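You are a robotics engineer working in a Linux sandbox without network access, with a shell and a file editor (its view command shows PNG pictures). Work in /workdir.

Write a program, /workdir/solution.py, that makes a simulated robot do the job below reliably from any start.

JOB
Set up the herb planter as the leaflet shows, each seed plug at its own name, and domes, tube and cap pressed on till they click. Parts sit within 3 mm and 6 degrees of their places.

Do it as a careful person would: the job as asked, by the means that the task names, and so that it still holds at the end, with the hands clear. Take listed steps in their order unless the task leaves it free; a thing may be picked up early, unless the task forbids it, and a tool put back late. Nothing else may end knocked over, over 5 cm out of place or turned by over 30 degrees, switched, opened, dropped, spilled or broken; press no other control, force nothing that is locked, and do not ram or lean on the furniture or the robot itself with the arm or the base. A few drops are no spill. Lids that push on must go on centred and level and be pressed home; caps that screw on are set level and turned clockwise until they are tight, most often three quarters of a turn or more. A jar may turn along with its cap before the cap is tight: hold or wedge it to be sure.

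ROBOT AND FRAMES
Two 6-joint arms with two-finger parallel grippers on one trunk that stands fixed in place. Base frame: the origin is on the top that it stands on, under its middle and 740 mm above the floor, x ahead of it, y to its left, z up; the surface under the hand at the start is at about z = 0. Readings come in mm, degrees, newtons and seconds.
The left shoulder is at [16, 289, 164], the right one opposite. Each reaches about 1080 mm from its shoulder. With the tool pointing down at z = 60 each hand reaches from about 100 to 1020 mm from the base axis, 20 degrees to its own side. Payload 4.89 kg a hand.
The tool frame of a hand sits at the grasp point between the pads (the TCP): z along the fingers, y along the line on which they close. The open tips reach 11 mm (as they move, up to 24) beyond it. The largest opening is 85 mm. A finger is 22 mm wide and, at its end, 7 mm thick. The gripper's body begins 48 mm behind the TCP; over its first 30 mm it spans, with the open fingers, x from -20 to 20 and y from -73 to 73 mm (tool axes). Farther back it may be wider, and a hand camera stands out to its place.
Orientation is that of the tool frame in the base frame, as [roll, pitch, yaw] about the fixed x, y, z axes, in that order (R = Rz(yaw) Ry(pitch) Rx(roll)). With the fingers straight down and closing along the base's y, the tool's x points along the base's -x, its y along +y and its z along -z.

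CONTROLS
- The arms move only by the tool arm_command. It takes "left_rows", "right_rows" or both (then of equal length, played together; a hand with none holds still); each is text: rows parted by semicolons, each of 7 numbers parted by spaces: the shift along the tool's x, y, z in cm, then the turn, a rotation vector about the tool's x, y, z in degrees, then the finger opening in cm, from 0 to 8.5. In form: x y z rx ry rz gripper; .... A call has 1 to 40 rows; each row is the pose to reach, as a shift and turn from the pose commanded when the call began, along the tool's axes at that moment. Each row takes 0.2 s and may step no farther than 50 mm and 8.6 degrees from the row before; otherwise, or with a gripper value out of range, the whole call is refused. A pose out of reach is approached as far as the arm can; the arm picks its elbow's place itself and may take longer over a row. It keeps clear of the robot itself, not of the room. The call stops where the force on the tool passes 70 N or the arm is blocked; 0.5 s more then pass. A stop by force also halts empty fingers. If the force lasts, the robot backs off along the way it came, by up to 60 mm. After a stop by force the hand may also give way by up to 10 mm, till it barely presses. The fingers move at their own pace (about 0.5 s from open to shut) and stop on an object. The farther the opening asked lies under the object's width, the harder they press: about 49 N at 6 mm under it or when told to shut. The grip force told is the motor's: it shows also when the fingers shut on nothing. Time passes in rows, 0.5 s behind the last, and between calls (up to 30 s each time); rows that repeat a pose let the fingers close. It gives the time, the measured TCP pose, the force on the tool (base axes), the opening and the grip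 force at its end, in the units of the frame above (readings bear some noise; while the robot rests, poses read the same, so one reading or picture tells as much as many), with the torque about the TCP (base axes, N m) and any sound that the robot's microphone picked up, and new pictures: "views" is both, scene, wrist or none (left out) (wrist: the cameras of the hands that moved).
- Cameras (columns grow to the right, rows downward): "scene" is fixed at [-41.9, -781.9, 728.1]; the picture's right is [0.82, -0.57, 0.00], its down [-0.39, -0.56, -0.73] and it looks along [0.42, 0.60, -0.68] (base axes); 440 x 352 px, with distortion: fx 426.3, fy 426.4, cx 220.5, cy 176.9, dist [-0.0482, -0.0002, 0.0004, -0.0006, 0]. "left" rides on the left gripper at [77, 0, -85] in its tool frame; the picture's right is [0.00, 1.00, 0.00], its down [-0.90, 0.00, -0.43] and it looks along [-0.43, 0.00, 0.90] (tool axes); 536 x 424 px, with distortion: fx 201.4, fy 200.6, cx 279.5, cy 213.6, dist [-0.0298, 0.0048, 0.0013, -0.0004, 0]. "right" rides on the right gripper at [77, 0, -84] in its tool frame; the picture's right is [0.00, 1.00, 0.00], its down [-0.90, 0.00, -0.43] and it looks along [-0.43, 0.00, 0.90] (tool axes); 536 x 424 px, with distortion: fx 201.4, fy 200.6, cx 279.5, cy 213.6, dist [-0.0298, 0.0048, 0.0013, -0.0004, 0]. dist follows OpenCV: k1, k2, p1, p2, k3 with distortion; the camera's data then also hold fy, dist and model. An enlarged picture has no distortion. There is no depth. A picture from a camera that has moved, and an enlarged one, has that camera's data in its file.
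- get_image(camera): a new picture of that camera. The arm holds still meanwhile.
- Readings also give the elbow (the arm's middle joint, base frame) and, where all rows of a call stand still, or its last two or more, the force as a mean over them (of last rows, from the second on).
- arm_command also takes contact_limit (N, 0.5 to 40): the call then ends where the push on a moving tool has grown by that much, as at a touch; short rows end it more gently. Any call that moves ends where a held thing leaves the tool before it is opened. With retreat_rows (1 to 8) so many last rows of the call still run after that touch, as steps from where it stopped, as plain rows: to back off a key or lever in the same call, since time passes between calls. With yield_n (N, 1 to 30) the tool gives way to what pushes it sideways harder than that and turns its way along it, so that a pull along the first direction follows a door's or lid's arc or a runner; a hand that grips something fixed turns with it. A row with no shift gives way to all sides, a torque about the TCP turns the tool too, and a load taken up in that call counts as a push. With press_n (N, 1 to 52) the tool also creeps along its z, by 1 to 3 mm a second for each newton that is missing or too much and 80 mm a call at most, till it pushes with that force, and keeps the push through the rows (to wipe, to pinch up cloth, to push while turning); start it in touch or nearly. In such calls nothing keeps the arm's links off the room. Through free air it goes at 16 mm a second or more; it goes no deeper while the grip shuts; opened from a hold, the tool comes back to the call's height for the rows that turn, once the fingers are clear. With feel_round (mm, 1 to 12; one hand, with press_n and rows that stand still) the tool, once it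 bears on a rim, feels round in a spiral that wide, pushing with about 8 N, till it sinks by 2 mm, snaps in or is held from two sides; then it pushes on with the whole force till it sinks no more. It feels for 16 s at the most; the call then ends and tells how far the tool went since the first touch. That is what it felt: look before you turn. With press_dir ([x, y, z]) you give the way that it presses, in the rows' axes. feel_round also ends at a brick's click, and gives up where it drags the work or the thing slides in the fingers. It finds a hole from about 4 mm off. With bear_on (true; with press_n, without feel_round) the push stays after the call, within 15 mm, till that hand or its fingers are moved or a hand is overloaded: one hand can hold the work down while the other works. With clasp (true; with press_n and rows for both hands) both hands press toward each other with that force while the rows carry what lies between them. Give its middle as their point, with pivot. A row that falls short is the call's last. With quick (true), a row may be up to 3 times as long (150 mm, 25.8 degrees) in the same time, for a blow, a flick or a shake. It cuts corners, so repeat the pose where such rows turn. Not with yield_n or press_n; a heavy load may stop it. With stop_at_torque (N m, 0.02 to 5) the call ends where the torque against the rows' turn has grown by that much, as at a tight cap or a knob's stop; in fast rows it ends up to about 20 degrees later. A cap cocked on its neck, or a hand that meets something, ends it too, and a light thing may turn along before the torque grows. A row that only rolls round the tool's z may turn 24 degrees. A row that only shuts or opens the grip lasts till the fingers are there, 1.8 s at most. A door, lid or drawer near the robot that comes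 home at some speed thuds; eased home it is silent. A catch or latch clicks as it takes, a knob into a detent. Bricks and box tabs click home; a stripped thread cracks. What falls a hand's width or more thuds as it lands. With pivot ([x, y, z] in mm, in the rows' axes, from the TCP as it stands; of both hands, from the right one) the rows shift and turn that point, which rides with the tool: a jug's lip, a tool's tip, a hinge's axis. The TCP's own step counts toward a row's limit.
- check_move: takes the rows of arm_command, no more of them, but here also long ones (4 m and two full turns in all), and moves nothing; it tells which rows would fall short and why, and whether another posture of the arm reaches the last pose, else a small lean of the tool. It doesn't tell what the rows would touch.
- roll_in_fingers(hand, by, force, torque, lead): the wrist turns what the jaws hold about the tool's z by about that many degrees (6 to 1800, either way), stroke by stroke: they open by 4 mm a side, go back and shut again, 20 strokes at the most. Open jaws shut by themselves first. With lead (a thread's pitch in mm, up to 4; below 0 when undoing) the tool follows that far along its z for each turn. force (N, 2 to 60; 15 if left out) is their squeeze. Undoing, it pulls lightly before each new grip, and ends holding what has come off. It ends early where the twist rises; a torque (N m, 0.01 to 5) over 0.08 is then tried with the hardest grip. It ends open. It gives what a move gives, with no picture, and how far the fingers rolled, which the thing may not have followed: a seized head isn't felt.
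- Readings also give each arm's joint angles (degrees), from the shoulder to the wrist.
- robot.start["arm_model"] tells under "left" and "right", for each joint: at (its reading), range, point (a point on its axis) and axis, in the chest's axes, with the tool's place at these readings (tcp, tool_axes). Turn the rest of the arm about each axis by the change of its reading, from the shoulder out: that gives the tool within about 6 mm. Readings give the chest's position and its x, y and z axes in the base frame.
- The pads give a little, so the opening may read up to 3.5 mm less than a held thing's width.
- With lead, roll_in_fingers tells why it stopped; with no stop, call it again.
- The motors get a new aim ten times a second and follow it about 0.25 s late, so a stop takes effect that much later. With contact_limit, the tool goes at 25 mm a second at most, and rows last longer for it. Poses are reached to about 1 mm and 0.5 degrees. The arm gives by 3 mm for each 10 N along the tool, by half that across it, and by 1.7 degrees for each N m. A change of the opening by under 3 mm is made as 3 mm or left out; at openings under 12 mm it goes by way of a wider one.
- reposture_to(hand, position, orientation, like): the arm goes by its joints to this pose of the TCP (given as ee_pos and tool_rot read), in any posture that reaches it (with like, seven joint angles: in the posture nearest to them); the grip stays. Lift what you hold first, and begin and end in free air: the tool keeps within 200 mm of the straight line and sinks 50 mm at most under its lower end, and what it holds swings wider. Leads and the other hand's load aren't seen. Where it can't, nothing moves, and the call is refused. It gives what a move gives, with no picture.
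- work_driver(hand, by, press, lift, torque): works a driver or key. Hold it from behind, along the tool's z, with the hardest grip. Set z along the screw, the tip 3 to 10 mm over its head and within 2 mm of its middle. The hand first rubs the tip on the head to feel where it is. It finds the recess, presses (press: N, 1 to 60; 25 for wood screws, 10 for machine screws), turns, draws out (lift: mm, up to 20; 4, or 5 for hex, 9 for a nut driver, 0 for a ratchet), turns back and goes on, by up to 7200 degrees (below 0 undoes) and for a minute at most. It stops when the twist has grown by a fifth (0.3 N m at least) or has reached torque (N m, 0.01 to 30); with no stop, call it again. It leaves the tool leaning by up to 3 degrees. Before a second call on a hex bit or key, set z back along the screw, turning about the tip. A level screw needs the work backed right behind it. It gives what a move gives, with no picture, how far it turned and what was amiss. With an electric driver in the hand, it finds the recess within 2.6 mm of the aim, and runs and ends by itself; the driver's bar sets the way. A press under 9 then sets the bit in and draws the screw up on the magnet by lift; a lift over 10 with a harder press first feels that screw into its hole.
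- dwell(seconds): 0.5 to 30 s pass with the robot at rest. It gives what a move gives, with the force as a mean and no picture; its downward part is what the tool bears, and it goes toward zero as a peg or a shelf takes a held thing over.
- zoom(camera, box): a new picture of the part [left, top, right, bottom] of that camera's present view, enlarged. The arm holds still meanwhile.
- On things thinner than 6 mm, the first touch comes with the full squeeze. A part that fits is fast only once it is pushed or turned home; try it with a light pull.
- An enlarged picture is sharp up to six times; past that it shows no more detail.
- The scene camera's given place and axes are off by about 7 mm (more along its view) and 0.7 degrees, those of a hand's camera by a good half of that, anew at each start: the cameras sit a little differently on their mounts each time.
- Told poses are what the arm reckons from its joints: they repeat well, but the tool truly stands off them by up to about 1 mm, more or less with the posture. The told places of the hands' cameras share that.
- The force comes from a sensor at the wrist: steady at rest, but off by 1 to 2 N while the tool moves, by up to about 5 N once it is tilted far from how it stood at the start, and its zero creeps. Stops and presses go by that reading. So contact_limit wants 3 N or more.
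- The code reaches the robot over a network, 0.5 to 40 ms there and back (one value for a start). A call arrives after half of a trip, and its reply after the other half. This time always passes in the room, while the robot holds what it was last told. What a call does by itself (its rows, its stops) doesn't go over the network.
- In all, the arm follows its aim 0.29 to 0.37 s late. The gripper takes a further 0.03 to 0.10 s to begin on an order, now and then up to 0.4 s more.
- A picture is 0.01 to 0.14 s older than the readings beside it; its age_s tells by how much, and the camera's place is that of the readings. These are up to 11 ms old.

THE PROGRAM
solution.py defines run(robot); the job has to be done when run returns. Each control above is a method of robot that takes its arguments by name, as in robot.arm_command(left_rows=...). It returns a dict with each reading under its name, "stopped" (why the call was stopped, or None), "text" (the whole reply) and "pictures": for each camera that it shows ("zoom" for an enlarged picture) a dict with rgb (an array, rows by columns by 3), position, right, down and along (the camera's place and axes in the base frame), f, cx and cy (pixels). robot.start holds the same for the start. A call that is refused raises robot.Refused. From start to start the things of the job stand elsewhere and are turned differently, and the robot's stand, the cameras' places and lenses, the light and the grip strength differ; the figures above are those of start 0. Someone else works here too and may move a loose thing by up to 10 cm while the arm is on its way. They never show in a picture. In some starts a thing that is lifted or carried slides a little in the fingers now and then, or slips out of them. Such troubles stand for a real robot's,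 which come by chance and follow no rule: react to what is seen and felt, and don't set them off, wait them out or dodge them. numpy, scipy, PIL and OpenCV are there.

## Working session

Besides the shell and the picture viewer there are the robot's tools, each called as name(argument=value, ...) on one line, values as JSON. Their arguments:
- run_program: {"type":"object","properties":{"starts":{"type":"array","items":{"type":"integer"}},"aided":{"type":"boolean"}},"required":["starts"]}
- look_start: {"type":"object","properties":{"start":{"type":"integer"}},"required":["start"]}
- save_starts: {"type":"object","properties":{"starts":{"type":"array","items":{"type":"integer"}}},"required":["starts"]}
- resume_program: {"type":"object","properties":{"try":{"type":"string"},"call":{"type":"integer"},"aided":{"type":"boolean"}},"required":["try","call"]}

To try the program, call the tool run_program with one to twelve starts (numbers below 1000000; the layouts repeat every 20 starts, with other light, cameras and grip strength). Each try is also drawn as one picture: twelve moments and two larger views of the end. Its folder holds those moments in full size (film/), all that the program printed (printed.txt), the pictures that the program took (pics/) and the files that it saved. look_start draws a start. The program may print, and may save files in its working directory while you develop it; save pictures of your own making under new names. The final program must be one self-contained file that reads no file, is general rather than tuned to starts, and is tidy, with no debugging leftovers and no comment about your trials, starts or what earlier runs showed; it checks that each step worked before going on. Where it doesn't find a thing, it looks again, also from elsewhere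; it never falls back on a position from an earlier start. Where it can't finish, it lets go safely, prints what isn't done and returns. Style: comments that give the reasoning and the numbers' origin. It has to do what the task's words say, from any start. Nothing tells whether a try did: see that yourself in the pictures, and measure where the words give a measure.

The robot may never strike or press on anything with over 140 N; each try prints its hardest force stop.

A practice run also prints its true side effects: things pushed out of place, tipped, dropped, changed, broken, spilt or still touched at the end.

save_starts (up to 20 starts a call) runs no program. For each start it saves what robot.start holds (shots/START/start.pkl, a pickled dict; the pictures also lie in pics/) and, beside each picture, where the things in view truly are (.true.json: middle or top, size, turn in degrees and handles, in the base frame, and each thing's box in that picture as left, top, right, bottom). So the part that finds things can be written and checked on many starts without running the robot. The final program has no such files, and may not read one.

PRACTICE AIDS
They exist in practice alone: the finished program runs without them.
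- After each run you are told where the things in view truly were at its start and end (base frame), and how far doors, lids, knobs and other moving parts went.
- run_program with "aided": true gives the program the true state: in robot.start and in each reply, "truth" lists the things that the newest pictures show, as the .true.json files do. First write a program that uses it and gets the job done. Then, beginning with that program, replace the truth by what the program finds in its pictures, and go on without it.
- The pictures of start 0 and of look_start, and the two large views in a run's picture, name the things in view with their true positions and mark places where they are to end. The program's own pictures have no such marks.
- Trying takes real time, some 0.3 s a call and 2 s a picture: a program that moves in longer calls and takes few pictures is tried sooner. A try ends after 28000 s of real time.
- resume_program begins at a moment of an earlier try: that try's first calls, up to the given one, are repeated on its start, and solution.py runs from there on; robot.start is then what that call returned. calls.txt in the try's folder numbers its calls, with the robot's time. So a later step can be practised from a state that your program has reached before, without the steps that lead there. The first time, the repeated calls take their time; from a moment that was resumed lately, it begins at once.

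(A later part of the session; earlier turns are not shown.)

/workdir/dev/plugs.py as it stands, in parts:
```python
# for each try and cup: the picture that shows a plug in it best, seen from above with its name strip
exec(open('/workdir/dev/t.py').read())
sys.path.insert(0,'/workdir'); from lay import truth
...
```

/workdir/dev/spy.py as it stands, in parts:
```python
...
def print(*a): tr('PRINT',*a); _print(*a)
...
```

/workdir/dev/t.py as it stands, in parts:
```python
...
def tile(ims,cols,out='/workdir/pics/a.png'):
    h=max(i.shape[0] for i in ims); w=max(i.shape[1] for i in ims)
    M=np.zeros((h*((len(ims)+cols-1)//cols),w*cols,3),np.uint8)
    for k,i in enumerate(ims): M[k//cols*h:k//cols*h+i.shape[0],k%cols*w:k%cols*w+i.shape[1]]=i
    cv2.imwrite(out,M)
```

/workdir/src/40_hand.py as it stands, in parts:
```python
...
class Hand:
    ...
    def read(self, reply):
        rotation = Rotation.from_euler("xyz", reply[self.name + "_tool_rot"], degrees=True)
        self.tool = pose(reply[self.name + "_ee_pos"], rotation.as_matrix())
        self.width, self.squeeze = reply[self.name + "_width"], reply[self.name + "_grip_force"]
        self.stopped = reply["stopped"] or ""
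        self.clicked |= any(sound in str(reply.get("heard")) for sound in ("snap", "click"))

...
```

View /workdir/pics/a.png

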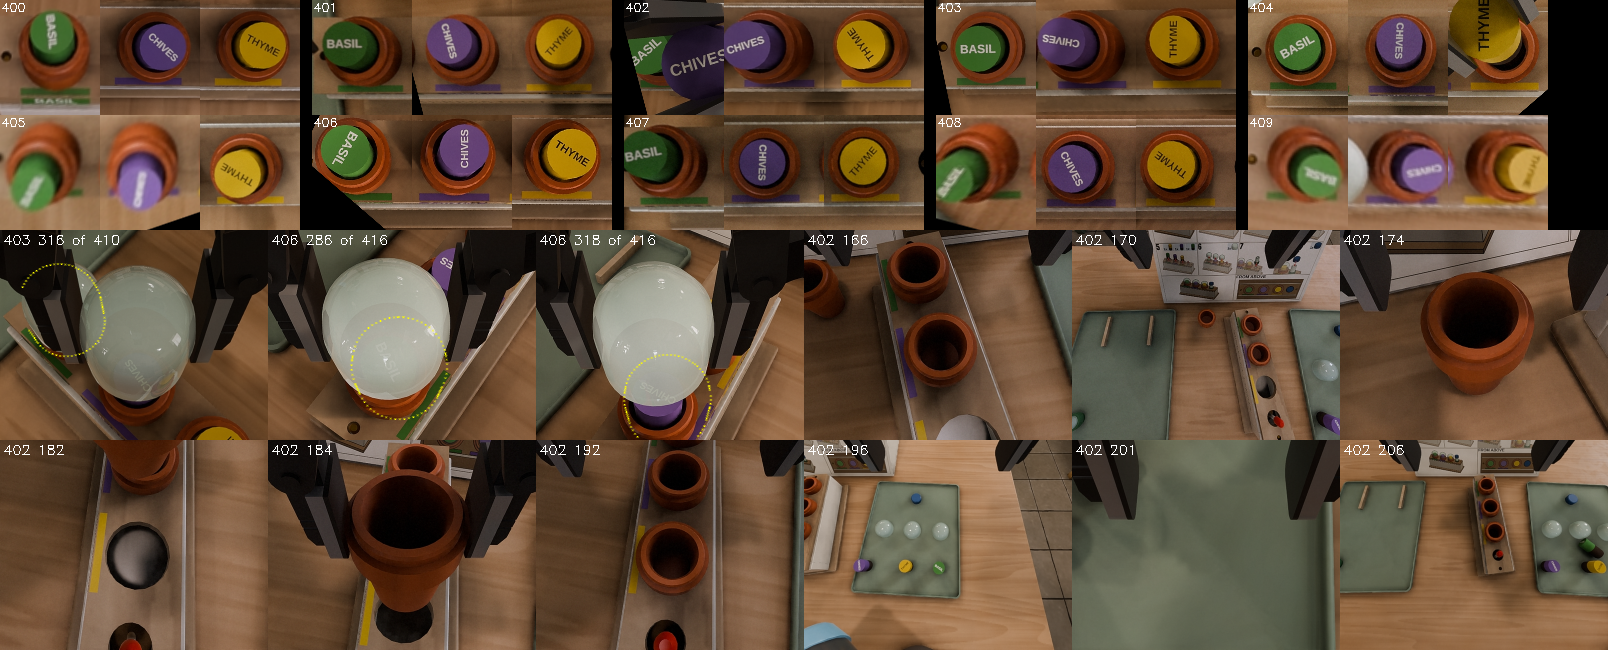

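```bash
cd /workdir && python - <<'EOF'
exec(open('/workdir/dev/t.py').read())
ims=[]
for s in (403,406):
    for f in sorted(glob.glob(f'runs/034_start{s}/film/*.png'))[-2:]:
        im=cv2.imread(f); cv2.putText(im,f'{s} '+f.split('_')[-1][:-4],(3,14),0,0.5,(255,255,255),1); ims.append(im)
print(ims[0].shape); tile(ims,4)
EOF
```

```text
(400, 640, 3)
```

View /workdir/pics/a.png

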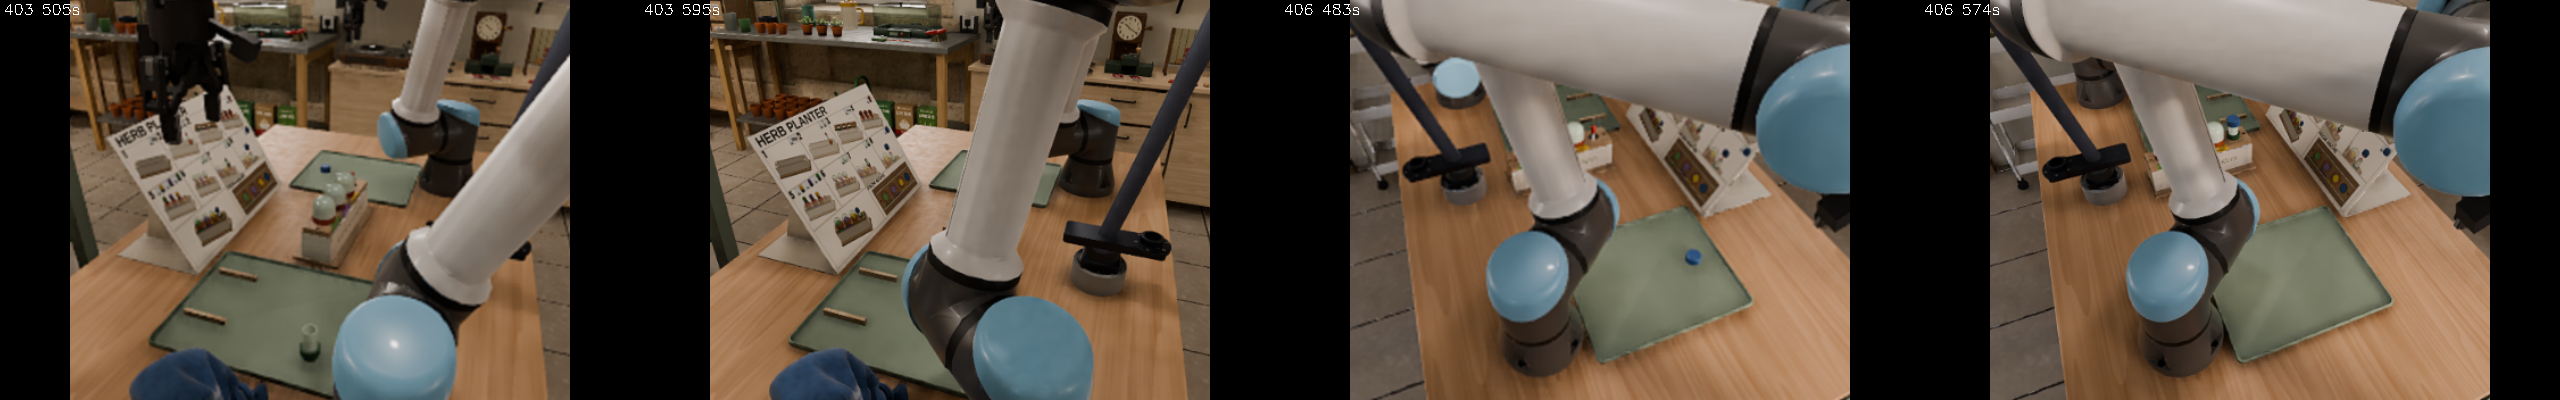

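```bash
cd /workdir && cmp solution.py dev/final_v4.py && echo same && python -m py_compile solution.py && echo compiles && wc -l solution.py && grep -nE "open\(|pickle|imwrite|np\.save|np\.load|truth|\.json" solution.py; ls; ls -d */ | head -50
```

```text
same
compiles
1631 solution.py
__pycache__
dev
keep
lay.py
mont.py
pics
runs
shots
solution.py
src
start0
tile.py
__pycache__/
dev/
keep/
pics/
runs/
shots/
src/
start0/
```

```bash
cd /workdir && find . -maxdepth 3 -type d -name "*034*" | head -20; for f in $(find . -maxdepth 4 -path "*034*" -name printed.txt | sort); do echo "== $f"; tail -n 25 $f; done | head -200
```

```text
./runs/034_start407
./runs/034_start409
./runs/034_start402
./runs/034_start401
./runs/034_start405
./runs/034_start400
./runs/034_start408
./runs/034_start406
./runs/034_start404
./runs/034_start403
== ./runs/034_start400/printed.txt
cup 1: it isn't where it was seen
The planter is set up.
== ./runs/034_start401/printed.txt
The planter is set up.
== ./runs/034_start402/printed.txt
green plug: it isn't where it was seen
green plug: the fingers met something on the way down
The planter is set up.
== ./runs/034_start403/printed.txt
The planter is set up.
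== ./runs/034_start404/printed.txt
The planter is set up.
== ./runs/034_start405/printed.txt
The planter is set up.
== ./runs/034_start406/printed.txt
The planter is set up.
== ./runs/034_start407/printed.txt
The planter is set up.
== ./runs/034_start408/printed.txt
The planter is set up.
== ./runs/034_start409/printed.txt
The planter is set up.
```

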